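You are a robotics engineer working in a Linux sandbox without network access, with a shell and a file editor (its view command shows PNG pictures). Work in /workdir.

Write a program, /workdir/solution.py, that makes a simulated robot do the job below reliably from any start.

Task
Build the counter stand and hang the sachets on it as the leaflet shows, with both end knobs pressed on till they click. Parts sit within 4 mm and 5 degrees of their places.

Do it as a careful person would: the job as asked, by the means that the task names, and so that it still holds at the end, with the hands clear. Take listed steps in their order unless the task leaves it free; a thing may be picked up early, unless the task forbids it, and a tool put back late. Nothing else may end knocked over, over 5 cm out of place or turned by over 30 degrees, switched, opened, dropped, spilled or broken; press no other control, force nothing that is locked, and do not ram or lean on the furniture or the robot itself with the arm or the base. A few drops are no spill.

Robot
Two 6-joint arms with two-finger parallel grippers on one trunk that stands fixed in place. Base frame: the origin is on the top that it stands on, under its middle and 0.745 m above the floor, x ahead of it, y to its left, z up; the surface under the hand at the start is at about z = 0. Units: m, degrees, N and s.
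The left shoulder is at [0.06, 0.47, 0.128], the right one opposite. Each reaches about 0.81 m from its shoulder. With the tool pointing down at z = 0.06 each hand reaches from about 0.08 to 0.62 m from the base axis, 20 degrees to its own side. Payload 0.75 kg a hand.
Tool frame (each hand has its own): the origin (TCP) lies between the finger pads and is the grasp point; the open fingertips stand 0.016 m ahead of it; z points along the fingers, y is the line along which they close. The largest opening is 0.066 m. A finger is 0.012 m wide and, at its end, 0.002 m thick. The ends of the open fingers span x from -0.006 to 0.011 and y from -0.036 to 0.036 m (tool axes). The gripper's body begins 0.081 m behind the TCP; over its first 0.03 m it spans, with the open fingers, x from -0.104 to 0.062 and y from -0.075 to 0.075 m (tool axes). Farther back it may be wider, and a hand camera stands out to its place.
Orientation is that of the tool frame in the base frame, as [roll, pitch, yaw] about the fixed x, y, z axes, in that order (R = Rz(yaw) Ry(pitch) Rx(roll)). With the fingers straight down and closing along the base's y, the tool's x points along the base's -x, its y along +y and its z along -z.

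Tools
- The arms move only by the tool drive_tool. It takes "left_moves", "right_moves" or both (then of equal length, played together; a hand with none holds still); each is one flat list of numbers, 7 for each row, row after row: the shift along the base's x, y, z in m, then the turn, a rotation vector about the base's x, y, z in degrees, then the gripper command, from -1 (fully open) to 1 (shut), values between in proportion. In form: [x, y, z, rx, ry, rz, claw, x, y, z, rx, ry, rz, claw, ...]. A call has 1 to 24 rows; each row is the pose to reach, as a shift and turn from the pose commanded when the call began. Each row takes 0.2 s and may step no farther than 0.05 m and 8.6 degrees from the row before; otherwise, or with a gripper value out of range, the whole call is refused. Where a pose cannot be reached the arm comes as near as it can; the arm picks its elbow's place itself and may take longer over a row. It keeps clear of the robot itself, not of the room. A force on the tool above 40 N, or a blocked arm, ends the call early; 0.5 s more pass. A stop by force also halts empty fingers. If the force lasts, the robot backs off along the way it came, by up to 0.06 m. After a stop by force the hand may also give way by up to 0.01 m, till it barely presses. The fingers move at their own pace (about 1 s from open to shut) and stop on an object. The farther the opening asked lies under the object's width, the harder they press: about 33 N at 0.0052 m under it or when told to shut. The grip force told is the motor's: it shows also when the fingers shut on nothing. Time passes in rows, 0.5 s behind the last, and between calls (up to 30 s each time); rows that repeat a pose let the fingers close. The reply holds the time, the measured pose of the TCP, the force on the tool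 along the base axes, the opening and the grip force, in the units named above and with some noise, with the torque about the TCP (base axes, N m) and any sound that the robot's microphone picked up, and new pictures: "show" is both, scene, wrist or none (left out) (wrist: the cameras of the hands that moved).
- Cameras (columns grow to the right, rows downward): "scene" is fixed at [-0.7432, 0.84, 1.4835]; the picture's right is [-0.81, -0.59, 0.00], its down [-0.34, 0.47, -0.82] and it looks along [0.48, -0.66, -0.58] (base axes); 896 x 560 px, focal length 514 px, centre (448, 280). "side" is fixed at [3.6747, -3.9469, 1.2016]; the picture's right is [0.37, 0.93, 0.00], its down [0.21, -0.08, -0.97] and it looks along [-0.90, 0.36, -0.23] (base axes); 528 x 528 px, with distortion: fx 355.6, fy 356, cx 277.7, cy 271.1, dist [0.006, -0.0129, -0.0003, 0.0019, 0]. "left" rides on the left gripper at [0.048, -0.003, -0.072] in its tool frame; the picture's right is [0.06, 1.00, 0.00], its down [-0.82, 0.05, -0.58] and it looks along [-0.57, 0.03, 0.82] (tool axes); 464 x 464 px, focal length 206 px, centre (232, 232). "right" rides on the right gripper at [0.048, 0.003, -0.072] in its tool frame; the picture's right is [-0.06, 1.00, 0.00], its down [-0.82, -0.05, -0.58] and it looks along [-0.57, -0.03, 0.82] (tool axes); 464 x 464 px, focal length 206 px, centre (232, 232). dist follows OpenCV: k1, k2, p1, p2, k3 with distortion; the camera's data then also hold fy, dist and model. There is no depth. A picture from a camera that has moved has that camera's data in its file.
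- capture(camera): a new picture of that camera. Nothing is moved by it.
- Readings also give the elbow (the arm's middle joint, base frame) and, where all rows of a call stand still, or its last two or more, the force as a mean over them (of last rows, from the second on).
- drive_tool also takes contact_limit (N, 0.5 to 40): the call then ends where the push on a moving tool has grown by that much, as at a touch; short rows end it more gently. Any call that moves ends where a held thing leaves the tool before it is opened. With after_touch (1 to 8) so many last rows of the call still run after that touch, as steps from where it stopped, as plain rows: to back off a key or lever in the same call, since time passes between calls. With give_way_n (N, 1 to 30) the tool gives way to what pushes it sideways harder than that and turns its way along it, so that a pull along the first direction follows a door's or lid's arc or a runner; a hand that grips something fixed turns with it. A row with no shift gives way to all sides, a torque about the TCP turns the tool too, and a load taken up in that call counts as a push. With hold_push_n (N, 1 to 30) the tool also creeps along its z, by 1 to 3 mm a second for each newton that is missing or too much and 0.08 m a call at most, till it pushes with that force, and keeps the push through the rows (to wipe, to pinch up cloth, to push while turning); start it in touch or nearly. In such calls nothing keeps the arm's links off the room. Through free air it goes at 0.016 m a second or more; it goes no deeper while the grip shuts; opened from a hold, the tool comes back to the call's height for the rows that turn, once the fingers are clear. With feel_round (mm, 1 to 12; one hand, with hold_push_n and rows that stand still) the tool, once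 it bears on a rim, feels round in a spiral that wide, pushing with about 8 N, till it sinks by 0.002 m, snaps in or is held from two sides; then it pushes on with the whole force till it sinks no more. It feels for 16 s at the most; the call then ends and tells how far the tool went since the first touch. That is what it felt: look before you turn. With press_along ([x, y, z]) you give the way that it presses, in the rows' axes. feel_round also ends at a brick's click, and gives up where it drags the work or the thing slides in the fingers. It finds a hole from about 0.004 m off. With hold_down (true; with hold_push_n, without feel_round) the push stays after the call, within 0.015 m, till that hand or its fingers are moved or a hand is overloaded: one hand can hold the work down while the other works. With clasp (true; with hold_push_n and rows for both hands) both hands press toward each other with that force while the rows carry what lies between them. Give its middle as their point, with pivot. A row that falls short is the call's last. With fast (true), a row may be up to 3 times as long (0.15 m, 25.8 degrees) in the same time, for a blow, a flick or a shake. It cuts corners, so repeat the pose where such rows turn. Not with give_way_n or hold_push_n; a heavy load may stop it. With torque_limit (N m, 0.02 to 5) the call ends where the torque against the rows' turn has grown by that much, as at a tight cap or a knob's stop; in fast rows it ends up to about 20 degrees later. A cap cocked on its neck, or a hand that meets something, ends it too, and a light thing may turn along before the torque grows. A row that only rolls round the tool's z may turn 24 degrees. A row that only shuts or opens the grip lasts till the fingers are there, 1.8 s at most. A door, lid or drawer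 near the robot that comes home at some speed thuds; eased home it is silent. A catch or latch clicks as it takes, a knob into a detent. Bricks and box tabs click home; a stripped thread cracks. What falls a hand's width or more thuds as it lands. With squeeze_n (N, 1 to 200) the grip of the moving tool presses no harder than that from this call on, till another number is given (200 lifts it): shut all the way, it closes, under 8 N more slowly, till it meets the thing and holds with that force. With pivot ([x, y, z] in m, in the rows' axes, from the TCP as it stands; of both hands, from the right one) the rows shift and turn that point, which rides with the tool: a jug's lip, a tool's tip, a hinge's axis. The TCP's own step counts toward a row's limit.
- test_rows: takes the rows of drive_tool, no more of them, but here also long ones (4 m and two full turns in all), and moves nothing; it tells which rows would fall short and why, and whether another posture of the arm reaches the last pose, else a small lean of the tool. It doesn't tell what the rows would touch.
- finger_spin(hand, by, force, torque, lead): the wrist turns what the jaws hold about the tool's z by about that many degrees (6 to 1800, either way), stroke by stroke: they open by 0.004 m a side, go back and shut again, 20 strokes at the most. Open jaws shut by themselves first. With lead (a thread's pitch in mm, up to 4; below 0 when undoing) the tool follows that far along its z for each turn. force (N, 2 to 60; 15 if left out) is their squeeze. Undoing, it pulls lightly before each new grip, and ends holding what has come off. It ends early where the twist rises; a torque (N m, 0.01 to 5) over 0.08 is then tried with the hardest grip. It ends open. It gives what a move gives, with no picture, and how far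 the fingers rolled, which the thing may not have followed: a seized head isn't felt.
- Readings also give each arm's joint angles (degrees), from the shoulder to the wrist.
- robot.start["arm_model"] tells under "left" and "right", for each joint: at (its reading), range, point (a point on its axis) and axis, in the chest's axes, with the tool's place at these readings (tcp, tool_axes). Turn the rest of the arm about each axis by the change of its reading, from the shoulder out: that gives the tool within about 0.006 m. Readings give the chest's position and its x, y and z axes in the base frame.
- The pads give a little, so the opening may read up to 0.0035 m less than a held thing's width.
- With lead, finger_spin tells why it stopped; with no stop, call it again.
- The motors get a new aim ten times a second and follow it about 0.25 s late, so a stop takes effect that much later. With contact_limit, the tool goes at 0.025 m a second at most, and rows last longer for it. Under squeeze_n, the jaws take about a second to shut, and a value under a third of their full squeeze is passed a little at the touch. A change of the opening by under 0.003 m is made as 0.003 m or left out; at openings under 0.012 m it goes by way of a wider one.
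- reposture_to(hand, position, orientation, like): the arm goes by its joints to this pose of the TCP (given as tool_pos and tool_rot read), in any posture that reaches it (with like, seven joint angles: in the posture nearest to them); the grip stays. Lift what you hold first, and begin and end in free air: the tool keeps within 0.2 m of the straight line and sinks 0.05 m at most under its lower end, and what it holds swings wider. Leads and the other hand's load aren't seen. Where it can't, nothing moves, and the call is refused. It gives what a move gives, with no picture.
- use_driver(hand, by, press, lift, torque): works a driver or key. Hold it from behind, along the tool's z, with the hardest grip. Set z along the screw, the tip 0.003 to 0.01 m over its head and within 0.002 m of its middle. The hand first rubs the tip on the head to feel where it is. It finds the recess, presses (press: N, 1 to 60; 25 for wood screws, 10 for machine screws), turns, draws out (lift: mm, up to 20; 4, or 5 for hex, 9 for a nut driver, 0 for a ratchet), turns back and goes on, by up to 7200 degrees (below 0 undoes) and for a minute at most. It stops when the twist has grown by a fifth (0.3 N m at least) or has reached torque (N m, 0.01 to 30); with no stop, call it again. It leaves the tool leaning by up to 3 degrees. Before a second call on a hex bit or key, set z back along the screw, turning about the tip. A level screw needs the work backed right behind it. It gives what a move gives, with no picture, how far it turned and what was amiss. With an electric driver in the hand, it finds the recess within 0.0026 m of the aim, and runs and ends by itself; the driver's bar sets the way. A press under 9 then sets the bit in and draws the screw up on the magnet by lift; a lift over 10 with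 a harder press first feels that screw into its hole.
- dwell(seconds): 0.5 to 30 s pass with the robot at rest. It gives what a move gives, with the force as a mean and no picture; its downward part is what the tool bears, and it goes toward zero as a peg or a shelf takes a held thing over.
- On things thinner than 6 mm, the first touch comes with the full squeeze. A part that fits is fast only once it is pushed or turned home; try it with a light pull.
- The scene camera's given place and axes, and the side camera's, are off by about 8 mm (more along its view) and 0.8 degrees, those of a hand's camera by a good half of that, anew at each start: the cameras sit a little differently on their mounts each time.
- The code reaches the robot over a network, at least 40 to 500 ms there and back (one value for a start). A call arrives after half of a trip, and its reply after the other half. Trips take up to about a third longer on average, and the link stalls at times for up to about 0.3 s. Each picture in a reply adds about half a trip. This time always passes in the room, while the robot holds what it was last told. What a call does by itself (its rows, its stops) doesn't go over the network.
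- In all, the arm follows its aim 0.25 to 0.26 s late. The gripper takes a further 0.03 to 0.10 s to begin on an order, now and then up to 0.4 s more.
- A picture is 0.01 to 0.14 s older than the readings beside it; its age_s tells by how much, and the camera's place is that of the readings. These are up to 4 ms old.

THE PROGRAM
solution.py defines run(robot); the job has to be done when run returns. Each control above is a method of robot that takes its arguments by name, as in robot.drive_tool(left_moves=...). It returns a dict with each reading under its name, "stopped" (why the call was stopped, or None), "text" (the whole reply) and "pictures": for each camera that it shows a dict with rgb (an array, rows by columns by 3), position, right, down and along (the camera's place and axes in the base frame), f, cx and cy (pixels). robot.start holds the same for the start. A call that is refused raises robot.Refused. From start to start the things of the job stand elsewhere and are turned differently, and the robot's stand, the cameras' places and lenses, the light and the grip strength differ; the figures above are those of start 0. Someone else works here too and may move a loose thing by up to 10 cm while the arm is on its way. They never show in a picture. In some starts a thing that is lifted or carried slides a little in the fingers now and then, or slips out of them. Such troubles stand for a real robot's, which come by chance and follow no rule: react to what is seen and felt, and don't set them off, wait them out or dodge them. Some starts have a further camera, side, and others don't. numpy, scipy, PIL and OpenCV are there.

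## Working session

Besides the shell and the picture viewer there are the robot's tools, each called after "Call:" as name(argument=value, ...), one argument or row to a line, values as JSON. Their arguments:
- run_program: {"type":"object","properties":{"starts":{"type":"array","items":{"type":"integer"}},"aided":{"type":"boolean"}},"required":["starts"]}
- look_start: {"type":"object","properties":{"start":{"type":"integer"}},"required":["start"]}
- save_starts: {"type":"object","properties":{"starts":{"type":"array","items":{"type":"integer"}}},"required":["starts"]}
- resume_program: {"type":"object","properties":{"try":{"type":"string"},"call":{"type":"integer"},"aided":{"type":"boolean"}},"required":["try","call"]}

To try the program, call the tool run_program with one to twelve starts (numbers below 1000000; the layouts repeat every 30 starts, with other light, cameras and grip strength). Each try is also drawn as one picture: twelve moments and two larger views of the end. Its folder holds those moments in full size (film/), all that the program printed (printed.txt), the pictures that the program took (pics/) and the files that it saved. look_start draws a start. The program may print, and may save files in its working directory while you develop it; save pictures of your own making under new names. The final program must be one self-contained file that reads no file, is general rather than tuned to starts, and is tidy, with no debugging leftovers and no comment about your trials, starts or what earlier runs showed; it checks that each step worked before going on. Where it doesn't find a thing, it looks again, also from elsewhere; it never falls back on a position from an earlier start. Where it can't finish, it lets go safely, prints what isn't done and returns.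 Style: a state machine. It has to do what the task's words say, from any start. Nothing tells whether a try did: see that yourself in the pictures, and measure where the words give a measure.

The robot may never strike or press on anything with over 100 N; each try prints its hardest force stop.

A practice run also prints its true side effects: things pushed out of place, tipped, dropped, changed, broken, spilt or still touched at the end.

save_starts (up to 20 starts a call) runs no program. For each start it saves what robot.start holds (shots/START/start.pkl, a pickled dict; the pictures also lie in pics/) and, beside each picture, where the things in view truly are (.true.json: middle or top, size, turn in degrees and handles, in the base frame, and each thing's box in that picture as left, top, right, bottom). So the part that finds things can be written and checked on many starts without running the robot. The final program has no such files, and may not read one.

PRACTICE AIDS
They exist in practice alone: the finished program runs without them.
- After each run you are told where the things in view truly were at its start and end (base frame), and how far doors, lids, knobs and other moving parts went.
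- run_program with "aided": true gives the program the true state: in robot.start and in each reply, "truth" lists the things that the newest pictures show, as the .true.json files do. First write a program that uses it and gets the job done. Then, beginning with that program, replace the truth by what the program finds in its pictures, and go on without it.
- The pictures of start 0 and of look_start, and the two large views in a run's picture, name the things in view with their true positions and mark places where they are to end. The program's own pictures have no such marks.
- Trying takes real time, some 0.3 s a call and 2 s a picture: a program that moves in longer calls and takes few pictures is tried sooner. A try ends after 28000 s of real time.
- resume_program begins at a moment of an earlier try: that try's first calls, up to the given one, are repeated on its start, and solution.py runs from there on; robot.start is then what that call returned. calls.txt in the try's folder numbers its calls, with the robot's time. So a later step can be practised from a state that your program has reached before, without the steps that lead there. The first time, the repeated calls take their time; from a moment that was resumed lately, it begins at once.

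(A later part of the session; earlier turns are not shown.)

```bash
cd /workdir && cat src/30_motion.py src/40_shapes.py
```

```text
# ----------------------------------------------------------------------------
# Motion.  Paths are rows of read joints.  The joints sag and stick, so the
# commands lead the path by what gravity and friction will take away.
# ----------------------------------------------------------------------------
class Trouble(Exception):
    """A step did not come off; the state machine looks again and goes on from what it sees."""


ROW_SHIFT, ROW_TURN, ROWS_PER_CALL = 0.05, 8.6 * DEG, 24
WIDEST = 0.066
FAST, STEADY, SLOW, CREEP = 0.04, 0.02, 0.008, 0.003      # metres a row


def divided(path, step=1.5 * DEG):
    """The same joint path with points no farther apart than `step`."""
    path = np.asarray(path, float)
    parts = [np.linspace(a, b, int(np.abs(b - a).max() / step) + 2)[1:] for a, b in zip(path, path[1:])]
    return np.vstack([path[:1]] + parts)


def strides(hand, path):
    """The tool's shift and turn from each point of a joint path to the next."""
    T = fk(hand, np.asarray(path))
    cos = (np.sum(T[1:, :3, :3] * T[:-1, :3, :3], (1, 2)) - 1) / 2
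    return norm(np.diff(T[:, :3, 3], axis=0)), np.arccos(np.clip(cos, -1, 1))


def paced(paths, speed):
    """Joint paths cut into equally many rows that start and end gently."""
    paths = {hand: divided(path) for hand, path in paths.items()}
    effort = {}
    for hand, path in paths.items():
        shift, turn = strides(hand, path)
        turn = np.maximum(turn, 0.7 * np.abs(np.diff(path, axis=0)).max(1))
        effort[hand] = np.r_[0, np.cumsum(np.maximum(shift / speed, turn / min(7 * DEG, 6 * speed)) + 1e-9)]
    rows = np.arange(math.ceil(max(e[-1] for e in effort.values()) + (1.2 if speed > SLOW else 0))) + 0.5
    share = np.cumsum(np.minimum(np.minimum(rows, rows[::-1]) + 0.3, 1.8 if speed > SLOW else 0.5))
    return {hand: np.column_stack([np.interp(share / share[-1] * effort[hand][-1], effort[hand], joint)
                                   for joint in path.T]) for hand, path in paths.items()}


class Arm:
    """One arm: its model, its latest readings, what it was last told and what it holds."""
    SAG = np.array([0.18, 0.18, 0.155, 0.9, 0.7, 3.0]) * DEG       # per N m
    FRICTION = np.array([0.19, 0.23, 0.14, 0.24, 0.22, 0.24]) * DEG
    FRICTION_PER_LOAD = np.array([0, 0.084, 0.097, 0, 0, 0]) * DEG

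    def __init__(self, hand, start):
        self.hand = hand
        self.model = ArmModel(hand, inv(read_tool(start, hand)) @ read_camera(start["pictures"][hand]))
        self.read(start)
        self.opening = self.width
        self.held = self.grasp = self.grip = None       # the thing in the fingers, how, and its pose in the tool frame
        self.bias = np.eye(4)                   # takes poses on the stand to this arm's own reckoning
        self.trim = np.zeros((3, 6))            # learnt leads for joints that go back, rest and go forth
        self.way = np.zeros(6, int)
        self.command, self.adrift = self.lead(self.q, self.way), True

    def read(self, reply):
        self.q = ik(self.hand, read_tool(reply, self.hand))
        self.width = reply[self.hand + "_width"]

    @property
    def tool(self):
        return self.model.tool(self.q)

    def lead(self, q, way):
        """The command under which joints that move the given ways (-1, 0, 1) come to rest at q."""
        torque = gravity_torque(self.hand, q, self.held.shape.mass if self.held else 0.0)
        friction = self.FRICTION + self.FRICTION_PER_LOAD * np.abs(torque)
        return q - self.SAG * torque + way * friction + self.trim[way + 1, np.arange(6)]

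    def commands(self, rows):
        """Commands for the rows of a path, and for coming to rest at its end."""
        reached, commands, self.way = self.q, [], np.zeros(6, int)
        for q in rows:
            moves = np.abs(q - reached) > 0.04 * DEG
            self.way, reached = np.where(moves, np.sign(q - reached), self.way).astype(int), np.where(moves, q, reached)
            commands.append(self.lead(q, self.way))
        return np.array(commands + commands[-1:] * 2 + [self.lead(rows[-1], 0 * self.way)])

    def learn(self, goal):
        """Trims the leads by what a move through free air has missed its goal."""
        miss = goal - self.q
        self.adrift |= np.abs(miss).max() > 1.5 * DEG
        if np.abs(miss).max() > 3 * DEG:
            return
        lesson = 0.8 * np.clip(miss, -0.6 * DEG, 0.6 * DEG) - 0.6 * np.clip(miss, -0.2 * DEG, 0.2 * DEG)
        for side in (-1, 1):
            self.trim[side + 1] += lesson * np.abs(self.way) * (0.7 + 0.3 * side * self.way)
        self.trim = np.clip(self.trim, -0.6 * DEG, 0.6 * DEG)
        self.trim[1] = (self.trim[0] + self.trim[2]) / 2

    def line(self, *poses):
        """Joint path along straight lines through true tool poses."""
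        steps = [poses[0]]
        for a, b in zip(poses, poses[1:]):
            distance, turn = gap(a, b)
            steps += [blend(a, b, s) for s in np.linspace(0, 1, int(max(distance / 0.01, turn / (3 * DEG))) + 2)[1:]]
        path = self.model.joints(np.array(steps))
        if not np.all((path > JOINT_LOW - 3 * DEG) & (path < JOINT_HIGH + 3 * DEG)):
            raise Trouble("a move of the %s hand is out of reach" % self.hand)
        return path


class Rig:
    """The robot's controls, with both arms' state kept up to date."""

    def __init__(self, robot):
        self.robot = robot
        self.arms = {hand: Arm(hand, robot.start) for hand in HANDS}
        self.clicks, self.bumps = 0, []     # how many were heard; where moves were stopped

    def call(self, name, **arguments):
        try:
            reply = getattr(self.robot, name)(**arguments)
        except self.robot.Refused as refusal:
            raise Trouble("%s was refused: %s" % (name, refusal))
        for hand, arm in self.arms.items():
            if hand + "_tool_pos" in reply:
                arm.read(reply)
        self.clicks += any("snap" in line or "click" in line for line in reply["text"].splitlines() if line.startswith("heard"))
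        return reply

    def play(self, commands, show="none", **options):
        """Sends equally long joint commands as rows, in as many calls as they need."""
        commands = {hand: np.vstack([self.arms[hand].command, c]) for hand, c in commands.items()}
        pieces = np.max([np.maximum(shift / ROW_SHIFT, turn / ROW_TURN) for shift, turn in
                         (strides(hand, c) for hand, c in commands.items())], 0) // 0.97 + 1
        at = np.concatenate([i + np.arange(1, n + 1) / n for i, n in enumerate(pieces)])
        calls = np.array_split(at, math.ceil(len(at) / ROWS_PER_CALL))
        for part in calls:
            moves = {}
            for hand, c in commands.items():
                arm = self.arms[hand]
                rows = np.column_stack([np.interp(part, np.arange(len(c)), joint) for joint in c.T])
                begin, poses = fk(hand, arm.command), fk(hand, rows)
                turns = rotvec(poses[:, :3, :3] @ begin[:3, :3].T) / DEG
                claw = np.full(len(rows), np.clip(1 - 2 * arm.opening / WIDEST, -1, 1))
                moves[hand + "_moves"] = np.column_stack([poses[:, :3, 3] - begin[:3, 3], turns, claw]).ravel().tolist()
                arm.command = rows[-1]
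            reply = self.call("drive_tool", **moves, **options, show=show if part is calls[-1] else "none")
            if reply["stopped"]:
                for hand in commands:
                    arm = self.arms[hand]
                    arm.command, arm.adrift = arm.q, True
                    self.bumps += [] if arm.held else [arm.tool[:3, 3]]
                raise Trouble("the move was stopped: %s" % reply["stopped"])
        return reply

    def follow(self, rows, free=True, **options):
        """Runs paced rows; `free` says that nothing is meant to be touched on the way."""
        reply = self.play({hand: self.arms[hand].commands(r) for hand, r in rows.items()}, **options)
        if free:
            for hand, r in rows.items():
                self.arms[hand].learn(r[-1])
        return reply

    def move(self, hand, *poses, speed=SLOW, free=True):
        """Moves in straight lines through true tool poses."""
        arm = self.arms[hand]
        return self.follow(paced({hand: arm.line(arm.tool, *poses)}, speed), free)

    def settle(self, hand, goal, point, tolerance):
        """Nudges the hand until a point that rides with it (tool frame) is where the goal has it."""
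        for _ in range(3):
            if norm(apply(self.arms[hand].tool, point) - apply(goal, point)).max() > tolerance:
                self.move(hand, goal)

    def set_fingers(self, hand, opening, squeeze=200):
        """Opens or shuts the fingers with the arm at rest."""
        self.arms[hand].opening = opening
        return self.play({hand: [self.arms[hand].command] * 3}, squeeze_n=squeeze)

    def push(self, hand, rest, force):
        """Comes to press with a force (N, base axes) on what the hand touches at the joints `rest`."""
        arm = self.arms[hand]
        torque = push_torque(hand, rest, force)
        way = np.where(np.abs(torque) > 0.3, np.sign(torque), 0).astype(int)
        command = arm.lead(rest, way) + arm.SAG * torque
        return self.play({hand: [arm.command + share * (command - arm.command) for share in (0.3, 0.6, 0.8, 1, 1, 1)]})

    def drag(self, hand, tools, pull, lift):
        """Runs slowly through true tool poses against a load that takes `pull` along the way and `lift` upward."""
        arm = self.arms[hand]
        rows = paced({hand: arm.model.joints(tools)}, 4 * MM)[hand]
        forces = pull * unit(np.gradient(arm.model.tool(rows)[:, :3, 3], axis=0)) + lift * EZ
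        commands = arm.commands(rows)
        commands[:len(rows)] += [arm.SAG * push_torque(hand, q, force) for q, force in zip(rows, forces)]
        return self.play({hand: np.vstack([np.linspace(arm.command, commands[0], 4)[1:-1], commands])})

    def synchronise(self, hand):
        """Commands the present pose outright, so that what the arm was last told is known."""
        arm = self.arms[hand]
        arm.trim[:] = 0
        command = arm.lead(arm.q, 0 * arm.way)
        T = fk(hand, command)
        self.call("reposture_to", hand=hand, position=T[:3, 3].tolist(),
                  orientation=Rotation.from_matrix(T[:3, :3]).as_euler("xyz", degrees=True).tolist())
        arm.command, arm.adrift = command, False
# ----------------------------------------------------------------------------
# Shapes.  Each is a few convex pieces (given in mm): z up, x to the front,
# the origin under the middle of the thing or of its line of pins.
# ----------------------------------------------------------------------------
PIN_Y = 115 * MM
FOOT_TOP, FOOT_PIN_TOP = 14 * MM, 32 * MM
POST_SHOULDER, POST_TOP = 106 * MM, 136 * MM
RAIL_TOP, HEADER_BAR_TOP = 11 * MM, 8 * MM
PEG_YS, PEG_Z, PEG_RADIUS = np.array([-93, -31, 31, 93]) * MM, 5.5 * MM, 2.25 * MM
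PEG = np.array([(15, 0, 5.4), (50, 0, 5.4), (61, 0, 11.4)])     # root, knee and tip, in mm
SACHET_TOP, SACHET_HOLE_Z, HOLE_RADIUS = 90 * MM, 78 * MM, 5.5 * MM
TRAY_TOP = 8 * MM


def box(xs, ys, zs):
    return np.array(list(itertools.product(xs, ys, zs)), float)


def slab(extent, bevel):
    """A box with its edges taken off."""
    return np.vstack([box(*[(low + bevel * (i != k), high - bevel * (i != k)) for i, (low, high) in enumerate(extent)])
                      for k in range(3)])


def lathe(*rings, y=0, sides=20):
    """Corners of a turned piece; a ring is (z, radius) or (z, x radius, y radius)."""
    a = (np.arange(sides) + 0.5) * 2 * math.pi / sides
    grow = 2 / (1 + math.cos(math.pi / sides))
    return np.vstack([np.column_stack([grow * ring[1] * np.cos(a), y + grow * ring[-1] * np.sin(a),
                                       np.full(sides, ring[0])]) for ring in rings])


def rod(a, b, radius):
    a, b = np.asarray(a, float), np.asarray(b, float)
    return a + lathe((0, radius), (norm(b - a), radius), sides=8) @ frame(b - a, EY).T


def hull_planes(corners):
    """Planes (n, d) of a convex piece: n . p + d <= 0 inside."""
    return np.unique(ConvexHull(corners).equations.round(6), axis=0)


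def thinned(points, cell):
    return points[np.unique(np.round(points / cell), axis=0, return_index=True)[1]]


Edges = namedtuple("Edges", "point along face other_face out painted bold")     # bold ones show against the own paint


class Shape:
    """Outline samples for fitting, planes for hiding and a point cloud for keeping clear."""
    SPACING = 3 * MM

    def __init__(self, kind, mass, painted, bare=(), holes=(), creases=(), crest=(), symmetry=1):
        self.kind, self.mass, self.symmetry = kind, mass, symmetry
        self.pieces = [np.asarray(piece) * MM for piece in [*painted, *bare]]
        self.planes = [hull_planes(piece) for piece in self.pieces]
        self.painted_planes = self.planes[:len(painted)]
        self.corners = np.vstack(self.pieces)
        self.middle = (self.corners.min(0) + self.corners.max(0)) / 2
        self.radius = norm(self.corners - self.middle).max()
        samples = [self.piece_edges(i, i < len(painted)) for i in range(len(self.pieces))]
        samples += [self.rim(np.array(centre) * MM, normal) for centre, normal in holes]
        for corners, edge in ((creases, self.crease), (crest, self.crest)):
            samples += [edge(np.array(a) * MM, np.array(b) * MM) for a, b in zip(corners, corners[1:] + corners[:1])]
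        self.edges = Edges(*(np.concatenate(column) for column in zip(*samples)))
        self.cloud = thinned(np.vstack([self.corners] + [self.skin(piece) for piece in self.pieces]), 3.5 * MM)
        skins = [(thinned(self.skin(piece), 3.5 * MM), piece.mean(0)) for piece in self.pieces[:len(painted)]]
        core = np.vstack([skin - np.clip(0.4 * (skin - middle), -8 * MM, 8 * MM) for skin, middle in skins])
        self.core = core[np.random.default_rng(0).choice(len(core), 40 if self.radius < 0.1 else 240)]

    def depth(self, points):
        """About how far points lie outside each piece (below 0: inside)."""
        return np.array([(points @ p[:, :3].T + p[:, 3]).max(-1) for p in self.planes])

    def piece_edges(self, index, painted):
        hull, rows = ConvexHull(self.pieces[index]), []
        for face, (corners, neighbours) in enumerate(zip(hull.simplices, hull.neighbors)):
            for skip, other in enumerate(neighbours):
                n1, n2 = hull.equations[[face, other], :3]
                if other > face and n1 @ n2 < 0.9995:
                    a, b = hull.points[np.delete(corners, skip)]
                    count = max(1, round(norm(b - a) / self.SPACING))
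                    rows += [(a + (b - a) * (i + 0.5) / count, unit(b - a), n1, n2, unit(n1 + n2), painted, False)
                             for i in range(count)]
        edges = Edges(*map(np.array, zip(*rows)))
        free = self.depth(edges.point + 0.4 * MM * edges.out).min(0) > 0.1 * MM
        return [column[free] for column in edges]

    @staticmethod
    def rim(centre, normal, count=14):
        a = np.arange(count) * 2 * math.pi / count
        radial = np.column_stack([np.cos(a), np.sin(a), 0 * a]) @ frame(normal, EY).T
        face = np.tile(normal, (count, 1))
        return [centre + HOLE_RADIUS * radial, np.cross(face, radial), face, 0 * face, -radial, *np.ones((2, count), bool)]

    def crease(self, a, b):
        """Where a top meets a side that can be seen; the top lies to the left of the way from a to b."""
        points = np.linspace(a, b, round(norm(b - a) / self.SPACING))
        side = np.tile(np.cross(unit(b - a), EZ), (len(points), 1))
        return [points, np.cross(EZ, side), side, 0 * side, side - EZ, *np.ones((2, len(points)), bool)]

    def crest(self, a, b):
        """An edge of a narrow top, which stands out from the sides when these are seen at a grazing angle."""
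        points = np.linspace(a, b, max(round(norm(b - a) / self.SPACING), 3) + 2)[1:-1]
        side = np.tile(np.cross(unit(b - a), EZ), (len(points), 1))
        return [points, np.cross(EZ, side), 0 * side + EZ, unit(side - 0.2 * EZ), side, *np.ones((2, len(points)), bool)]

    @staticmethod
    def skin(piece):
        points = []
        for a, b, c in piece[ConvexHull(piece).simplices]:
            a, b, c = sorted((a, b, c), key=lambda p: -norm(a + b + c - 3 * p))
            u, v = np.meshgrid(np.linspace(0, 1, int(max(norm(b - a), norm(c - a)) / (2.5 * MM)) + 2),
                               np.linspace(0, 1, int(norm(c - b) / (2.5 * MM)) + 2))
            points.append(a + u.reshape(-1, 1) * (b - a + v.reshape(-1, 1) * (c - b)))
        return np.vstack(points)


def pin(low, high, y=0):
    return lathe((low, 4.4), (high - 2, 4.4), (high, 3.4), y=y, sides=12)


ROUND = 0       # symmetry of a thing that looks the same however it is turned about its z
FOOT = Shape("foot", 0.0, [slab(((-25, 95), (-130, 130), (4, 14)), 1.6)], [pin(14, 32, y) for y in (-115, 115)],
             creases=((-24.3, -129.3, 13.3), (94.3, -129.3, 13.3), (94.3, 129.3, 13.3), (-24.3, 129.3, 13.3)))
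POST = Shape("post", 0.05, [lathe((0, 14.7), (3, 14.7)), lathe((3, 8.7), (102, 8.7)), lathe((102, 14.7), (105.6, 14.7))],
             [pin(105.6, 136)], symmetry=ROUND)
RAIL = Shape("rail", 0.08, [box((-15, 15), (-130, 130), (0, 10.5))],
             [rod(a + (0, y, 0), b + (0, y, 0), 2.25) for y in PEG_YS / MM for a, b in zip(PEG, PEG[1:])],
             [((0, y, z), up * EZ) for y in (-115, 115) for z, up in ((10.5, 1), (0, -1))])
HEADER = Shape("header", 0.06, [box((-11.2, 11.2), (-130, 130), (0, 8)), box((-1.5, 1.5), (-94.5, 94.5), (8, 62))],
               holes=[((0, y, z), up * EZ) for y in (-115, 115) for z, up in ((8, 1), (0, -1))], symmetry=2)
SACHET = Shape("sachet", 0.03, [np.vstack([lathe((0, 8.8, 23.7), (25, 8.6, 23.7), (45, 6.4, 23.7)), box((-1.5, 1.5), (-24, 24), [58])]),
                                box((-1.5, 1.5), (-24, 24), (58, 90))],
               holes=[((0, 0, 78), side * EX) for side in (1, -1)],
               crest=((-1.5, -24, 90), (1.5, -24, 90), (1.5, 24, 90), (-1.5, 24, 90)), symmetry=2)
TRAY = Shape("tray", 0.0, [box((-135, 135), (-145, 145), (0, 8))], symmetry=2)
KNOB = Shape("knob", 0.02, [lathe((0, 9.8), (11, 9.8), (16, 9.2), (20, 7.6), (23, 5.4), (25, 2.7), (25.6, 0.7), sides=16)], symmetry=ROUND)


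class Thing:
    """A part of the job and where it is believed to be."""

    def __init__(self, shape, colour, T):
        self.shape, self.colour, self.T = shape, colour, T
        self.lost, self.searches, self.parked, self.misgrips = False, 0, 0, 0

    def __str__(self):
        return "%s %s" % (self.colour, self.shape.kind)

    @property
    def middle(self):
        return apply(self.T, self.shape.middle)

    @property
    def upright(self):
        return self.T[2, 2] > math.cos(25 * DEG)

    def parts(self, T):
        return [(self, T)]

    def planes(self):
        return moved_planes(self.shape.planes, self.T)

    def cloud(self):
        return apply(self.T, self.shape.cloud)


class Group:
    """Things that are fitted as one; its pose moves them all from where they are."""
    Extent = namedtuple("Extent", "middle radius")

    def __init__(self, things, middle):
        self.things, self.shape = things, self.Extent(middle, 0.15)

    def parts(self, T):
        return [(thing, T @ thing.T) for thing in self.things]


def moved_planes(pieces, T):
    back = inv(T)
    return [planes @ back for planes in pieces]


def pierced(eye, points, pieces, reach=1.0):
    """Which rays from the eye meet a convex piece within `reach` times the way to their points."""
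    if not pieces or not len(points):
        return np.zeros(len(points), bool)
    planes, first = np.vstack(pieces), np.cumsum([0] + [len(p) for p in pieces[:-1]])
    slope = (points - eye) @ planes[:, :3].T
    t = -(planes[:, :3] @ eye + planes[:, 3]) / np.where(slope == 0, 1e-12, slope)
    enter = np.maximum.reduceat(np.where(slope < 0, t, 0), first, axis=1)
    leave = np.minimum.reduceat(np.where(slope >= 0, t, reach), first, axis=1)
    return (enter < leave).any(1)


# The hand, in its tool frame.  A finger's sections are (z, half width, thickness).
FINGER_X, FINGER_TIP = 3 * MM, 16 * MM
FINGER = ((15, 5, 1.5), (0, 8, 5.5), (-20, 15, 14), (-50, 30, 26), (-60, 33, 26), (-77, 22, 26))
HAND_BOXES = (((-22, 22), (-75, 75), (-102, -77)), ((-42, 18), (-24, 24), (-140, -102)),
              ((-120, -42), (-26, 26), (-140, -99)), ((22, 62), (-13, 13), (-97, -76)),
              ((-38, 38), (-38, 38), (-225, -140)))
FINGER_PLANES = [hull_planes(np.vstack([box((FINGER_X / MM - w, FINGER_X / MM + w), (0, side * t), [z]) for z, w, t in FINGER]) * MM)
                 for side in (1, -1)]
HAND_PLANES = [hull_planes(box(*extent) * MM) for extent in HAND_BOXES]


def finger_planes(tool, width, margin=2 * MM):
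    return [moved_planes([planes - (0, 0, 0, margin)], tool @ pose((0, side * width / 2, 0)))[0]
            for planes, side in zip(FINGER_PLANES, (1, -1))]


def hand_planes(tool, width):
    return finger_planes(tool, width, 4 * MM) + moved_planes([p - (0, 0, 0, 4 * MM) for p in HAND_PLANES], tool)
```

```bash
cd /workdir && cat src/50_fit.py
```

```text
# ----------------------------------------------------------------------------
# Fitting.  A shape's outline is laid on the edges in one or more views.
# ----------------------------------------------------------------------------
WOOD = np.array([200, 168, 128], np.float32)
PAINTS = {      # middle hue, half its range; saturation from, to; value from, to
    "red": (3, 11, 0.40, 2, 0.25, 2), "orange": (22, 7, 0.58, 2, 0.3, 2), "yellow": (43, 9, 0.56, 2, 0.3, 2),
    "gold": (40, 9, 0.54, 2, 0.25, 2), "green": (115, 45, 0.24, 2, 0.12, 2), "blue": (220, 24, 0.28, 2, 0.12, 2),
    "purple": (290, 32, 0.26, 2, 0.12, 2), "black": (0, 999, -1, 0.5, -1, 0.4), "grey": (0, 999, -1, 0.3, -1, 0.56),
    "chrome": (0, 999, -1, 0.25, 0.4, 0.8), "white": (0, 999, -1, 0.2, 0.72, 9), "wood": (33, 8, 0.23, 0.5, 0.42, 2),
    "steel": (0, 999, -1, 0.24, -1, 0.74), "soot": (0, 999, -1, 0.36, -1, 0.55), "peach": (19, 8, 0.2, 2, 0.3, 2),
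    "mint": (115, 45, 0.12, 2, 0.12, 2), "sky": (224, 26, 0.1, 2, 0.12, 2), "lilac": (295, 36, 0.1, 2, 0.12, 2),
    "lemon": (52, 18, 0.5, 2, 0.3, 2)}
GLOSSY = {"grey": "steel", "black": "soot", "yellow": "lemon"}      # how paints may look where they catch the light
PALE = {"orange": "peach", "green": "mint", "blue": "sky", "purple": "lilac"}     # how foil looks at a grazing angle


def to_hsv(colours):
    return cv2.cvtColor(np.ascontiguousarray(colours, np.float32), cv2.COLOR_RGB2HSV)


def likeness(paint, hsv):
    """How like a paint (0..1) each colour is."""
    hue, spread, s_low, s_high, v_low, v_high = PAINTS[paint]
    h, s, v = hsv[..., 0], hsv[..., 1], hsv[..., 2]
    margins = [(spread - np.abs((h - hue + 180) % 360 - 180)) / (2 + 0.3 * spread),
               np.minimum(s - s_low, s_high - s) / 0.12, np.minimum(v - v_low, v_high - v) / 0.1]
    return np.clip(0.5 + np.minimum.reduce(margins), 0, 1)


def hidden(view, points, pieces=()):
    """Which points the view's own fingers, the other hand or the given pieces hide."""
    return pierced(view.eye, points, [*finger_planes(view.tool, view.width), *view.screens, *pieces])


def wood_samples(view, loose):
    """The picture's own colours where it shows bare bench top."""
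    grid = np.mgrid[8:view.rgb.shape[1]:12, 8:view.rgb.shape[0]:12].reshape(2, -1).T
    points = view.on_plane(grid, 0)
    keep = (np.abs(points[:, 0] - 0.33) < 0.3) & (np.abs(points[:, 1]) < 0.5)
    keep[keep] = ~hidden(view, points[keep])
    colours = view.rgb[grid[keep, 1], grid[keep, 0]].astype(np.float32).reshape(-1, 3)
    if not len(colours):
        return colours
    h, s, v = to_hsv(colours[None] * view.gain / 255)[0].T
    return colours[(np.abs(h - 33) < 6 + 12 * loose) & (np.abs(s - 0.36) < 0.1 + 0.1 * loose) & (v > 0.5 - 0.35 * loose)]


def balance(view, usual):
    """Sets the view's gains so that the bench top has the colour WOOD."""
    view.gain = usual
    samples = wood_samples(view, loose=0.4)
    if len(samples) > 60:
        view.gain = WOOD / np.median(samples, 0)


def nudged(T, twist, about):
    return shifted(turned(T, rot(twist[3:]), about), twist[:3])


def freedom(across, up, tilt, turn):
    """Independent shifts and turns of a thing, one sigma each, as columns."""
    return np.diag([across, across, up, tilt, tilt, turn])


def outline(thing, T, view, others, most):
    """Visible outline samples: points, directions along and across, weights, which are painted."""
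    shape, edges = thing.shape, thing.shape.edges
    sight = edges.point - apply(inv(T), view.eye)
    index = np.flatnonzero((np.sum(edges.face * sight, 1) < 0) != (np.sum(edges.other_face * sight, 1) < 0))
    pixels, depth = view.project(apply(T, edges.point[index]))
    across = np.cross(edges.along[index], unit(sight[index]))
    length = shape.SPACING * norm(across) * view.f / np.maximum(depth, 0.01)
    shown = view.inside(pixels, depth, 5)
    if not shown.any():
        return None
    index, across, length = index[shown], unit(across[shown]), np.minimum(length[shown], 4)
    total = np.cumsum(length)
    picks = np.unique(np.searchsorted(total, np.arange(1.0, total[-1], max(3.0, total[-1] / most))))
    index, across = index[picks], across[picks]
    across *= np.sign(np.sum(across * edges.out[index], 1))[:, None]
    rim = ~edges.other_face[index].any(1)
    probe = edges.point[index] + np.where(rim[:, None], 2.5 * MM * edges.face[index], 0.8 * MM * across)
    eye = apply(inv(T), view.eye)
    keep = ~pierced(eye, probe, shape.planes) & ~hidden(view, apply(T, probe), others)
    keep &= edges.bold[index] | ~edges.painted[index] | ~pierced(eye, probe, shape.painted_planes, 3.0)
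    if not keep.any():
        return None
    index = index[keep]
    return apply(T, edges.point[index]), edges.along[index] @ T[:3, :3].T, across[keep] @ T[:3, :3].T, edges.painted[index]


def in_front(view, thing, T, others):
    """The pieces of those other things that may hide some of this one."""
    middle, pieces = apply(T, thing.shape.middle) - view.eye, []
    for other in others:
        there = other.middle - view.eye
        spread = math.asin(min(1, thing.shape.radius / norm(middle))) + math.asin(min(1, other.shape.radius / norm(there)))
        if other is not thing and angle(middle, there) < spread:
            pieces += other.planes()
    return pieces


def painted_alike(thing, others):
    """The painted pieces of those other things that look like this one."""
    dark = ("black", "grey")
    return [planes for other in others if other is not thing and (other.colour == thing.colour or {other.colour, thing.colour} <= {*dark})
            for planes in moved_planes(other.shape.painted_planes, other.T)]


class Trace:
    """The edges that lie across a thing's outline, up to `reach` pixels to either side."""

    def __init__(self, thing, T, views, others, reach, most=90):
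        self.reach, self.about = reach, apply(T, thing.shape.middle)
        steps = np.arange(-reach - 3, reach + 4)
        rows, self.owner, edges = [np.zeros((0, 6))], [], []
        for (part, there), (k, view) in itertools.product(thing.parts(T), enumerate(views)):
            seen = outline(part, there, view, in_front(view, part, there, others), most)
            if seen is None:
                continue
            points, along, across, painted = seen
            pixels, depth = view.project(points)
            way = unit(view.project(points + 0.1 * MM * along)[0] - pixels)
            normal = np.column_stack([way[:, 1], -way[:, 0]])
            scale = np.sum((view.project(points + 0.1 * MM * across)[0] - pixels) * normal, 1) / (0.1 * MM)
            line = pixels[:, None] + (normal * np.sign(scale)[:, None])[:, None] * steps[:, None]
            strips = np.array([view.colours(line + side * way[:, None]) for side in (-1.0, 0.0, 1.0)])
            backed = painted & pierced(view.eye, points + 1.5 * MM * across, painted_alike(part, others), 9)
            edges.append(self.find_edges(strips, painted, backed, part.colour))
            rows.append(np.hstack([across, np.cross(points - self.about, across)]) * np.abs(scale)[:, None])
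            self.owner += [k] * len(points)
        self.J, self.owner = np.vstack(rows), np.array(self.owner, int)
        self.count = len(self.J)
        if self.count:
            self.place, self.strength = np.concatenate(edges, 1)

    def find_edges(self, strips, painted, backed, paint):
        """Along each strip, where the edges are and how like the outline they look; `backed` ones lie before like paint."""
        profiles = strips.mean(0)
        change, aside = norm(profiles[:, 2:] - profiles[:, :-2]), (strips[2] - strips[0])
        aside = norm(aside[:, 2:-4] + aside[:, 3:-3] + aside[:, 4:-2]) / 3
        square = 1 / (1 + (aside / (0.55 * change[:, 2:-2] + 0.01)) ** 4)
        slope = change / (0.25 + profiles[:, 1:-1].mean(2))
        before, here, after = slope[:, 1:-3], slope[:, 2:-2], slope[:, 3:-1]
        peak = (here > before) & (here >= after)
        between = 0.5 * (after - before) / np.maximum(2 * here - before - after, 1e-6) * peak
        hsv = to_hsv(profiles)
        like = np.where(painted[:, None], likeness(GLOSSY.get(paint, paint), hsv), likeness("chrome", hsv))
        outer = np.minimum(like[:, 5:-1], like[:, 6:])
        outer = np.where(backed[:, None], 0.8 - 0.6 * outer, outer)
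        like = np.maximum(like, 0.7 * likeness(PALE[paint], hsv)) if paint in PALE else like
        inner = np.maximum.reduce([like[:, :-6], like[:, 1:-5], like[:, 2:-4]])
        floor = np.where(painted & (paint not in ("chrome", "grey")), 0.08, 0.35)[:, None]
        return (np.arange(-self.reach, self.reach + 1) + between,
                peak * square * (1 - np.exp(-(here / 0.13) ** 2)) * (floor + (1 - floor) * inner * (1 - 0.85 * outer)))

    def match(self, twist, sigma):
        """Per sample, the likeliest edge after a twist: its weight and how far off it is."""
        miss = self.place - (self.J @ twist)[:, None]
        weight = self.strength * np.exp(-0.5 * (miss / sigma) ** 2)
        best = np.arange(self.count), weight.argmax(1)
        return weight[best], miss[best]

    def scores(self, twists, sigma):
        """Mean edge strength under each of many twists (rows)."""
        kernel = np.exp(-0.5 * (np.arange(-8, 9) / sigma) ** 2)
        table = np.minimum(ndimage.convolve1d(self.strength, kernel, axis=1, mode="constant"), 1)
        table = np.pad(table, ((0, 0), (1, 1))).astype(np.float32)
        column = np.clip(np.rint(twists @ self.J.T) + self.reach + 1, 0, table.shape[1] - 1).astype(np.int32)
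        return table.ravel()[column + np.arange(self.count, dtype=np.int32) * table.shape[1]].mean(1)


Fit = namedtuple("Fit", "T score count rows", defaults=[None])      # rows: weighted (slopes by twist, miss)
DRAWS = np.random.default_rng(0).standard_normal((400, 6))


def fit(thing, T, views, free, others=(), search=True):
    """The pose near T (within a few times `free`) that lays the outline best on the edges."""
    about, x = apply(T, thing.shape.middle), np.zeros(free.shape[1])
    size = norm(norm(free[:3])) + 0.6 * thing.shape.radius * norm(norm(free[3:]))
    pixels = size * max([view.f / max(norm(about - view.eye), 0.07) for view in views], default=0)
    stages = [("cloud", 1.2), ("cloud", 0.4), ("descent", 2.0), ("scan", 1.8)] if search else [("descent", 2.0)]
    for stage, spread in stages + [("descent", 1.2)]:
        reach = 5 if stage == "descent" else int(np.clip(1.8 * spread * pixels, 4, 45))
        trace = Trace(thing, nudged(T, free @ x, about), views, others, reach, 50 if stage == "cloud" else 90)
        if trace.count < 6:
            return Fit(T, 0.0, 0)
        A, step = trace.J @ free, np.zeros_like(x)
        for shrink in (1.0, 0.5, 0.25):
            if stage == "descent":
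                weight, miss = trace.match(free @ step, spread * (0.5 + 0.5 * shrink))
                step += np.linalg.solve(A.T * weight @ A + np.eye(len(x)), A.T @ (weight * miss) - x - step)
                continue
            if stage == "cloud":
                tries, sigma = spread * shrink * DRAWS[:, :len(x)], np.clip(0.22 * spread * pixels * shrink, 1, 4)
            else:
                directions = np.linalg.eigh(A.T @ A)[1].T
                tries, sigma = np.vstack([np.outer(np.linspace(-5, 5, 81) * shrink, d) for d in directions]), 1.0
            tries = np.vstack([step, step + tries])
            step = tries[np.argmax(trace.scores(tries @ free.T, sigma) - 0.003 * np.sum((x + tries) ** 2, 1))]
        x = x + step
    weight, miss = trace.match(free @ step, 1.0)
    return Fit(nudged(T, free @ x, about), float(weight.mean()), trace.count, np.column_stack([trace.J, miss]) * np.sqrt(weight)[:, None])


def twist_of(move, about):
    return np.r_[apply(move, about) - about, rotvec(move[:3, :3])]


def recentred(about, to):
    """Takes twists about one point to the same twists about another."""
    return np.block([[np.eye(3), -skew(to - about)], [np.zeros((3, 3)), np.eye(3)]])


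def fused(sightings, count):
    """The unknowns (in sigmas) that best explain the sightings, odd ones discounted, and their covariance.

    A sighting is the twist by each unknown, the twist that was seen and the rows of its fit."""
    A = [rows[:, :6] @ slopes for slopes, _, rows in sightings]
    b = [rows[:, :6] @ seen + rows[:, 6] for _, seen, rows in sightings]
    trust = np.ones(len(sightings))
    for _ in range(6):
        spread = np.linalg.inv(np.eye(count) + sum(t * a.T @ a for t, a in zip(trust, A)))
        x = spread @ sum((t * a.T @ v for t, a, v in zip(trust, A, b)), np.zeros(count))
        misfit = [np.sum((a @ x - v) ** 2) - np.sum(rows[:, 6] ** 2) for a, v, (_, _, rows) in zip(A, b, sightings)]
        trust = 1 / (1 + np.maximum(misfit, 0) / 12)
    return x, spread


def paint_samples(thing, T, points, views, others):
    """How like the thing's paint the views are at points of its frame; other things there or in front are left out."""
    shape, likes = thing.shape, [np.zeros(0)]
    for view in views:
        free = apply(T, points[~pierced(apply(inv(T), view.eye), points, shape.planes[len(shape.painted_planes):])])
        pixels, depth = view.project(free)
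        shown = view.inside(pixels, depth) & ~hidden(view, free, in_front(view, thing, T, others))
        if shown.any():
            hsv = to_hsv(view.colours(pixels[shown][None]))
            like = likeness({**GLOSSY, **PALE}.get(thing.colour, thing.colour), hsv)
            likes.append(np.maximum(like, likeness("white", hsv))[0] if thing.colour == "chrome" else like[0])
    return np.concatenate(likes)


def paint_match(thing, T, views, others=()):
    """How far the thing's place in the views has its paint."""
    return float(np.mean(np.r_[0, paint_samples(thing, T, thing.shape.core, views, others)]))


def ends_match(thing, T, views, others):
    """Whether a bar's paint ends where the bar does, as far as can be seen; its long edges fit wherever it slides."""
    twins = [planes for other in others if other.colour == thing.colour for planes in moved_planes(
        other.shape.planes, T if other is thing else other.T)]
    for side in (-1, 1):
        within, beyond = (box((-8, 8), side * (130 + np.array(ys)), (3, 6)) * MM for ys in ((-18, -12, -6), (10, 16, 22)))
        painted = paint_samples(thing, T, within, views, others)
        bare = np.concatenate([1 - paint_samples(thing, T, beyond[~pierced(view.eye, apply(T, beyond), twins, 9)], [view], others)
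                               for view in views])
        if any(len(samples) > 3 and samples.mean() < 0.4 for samples in (painted, bare)):
            return False
    return True
```

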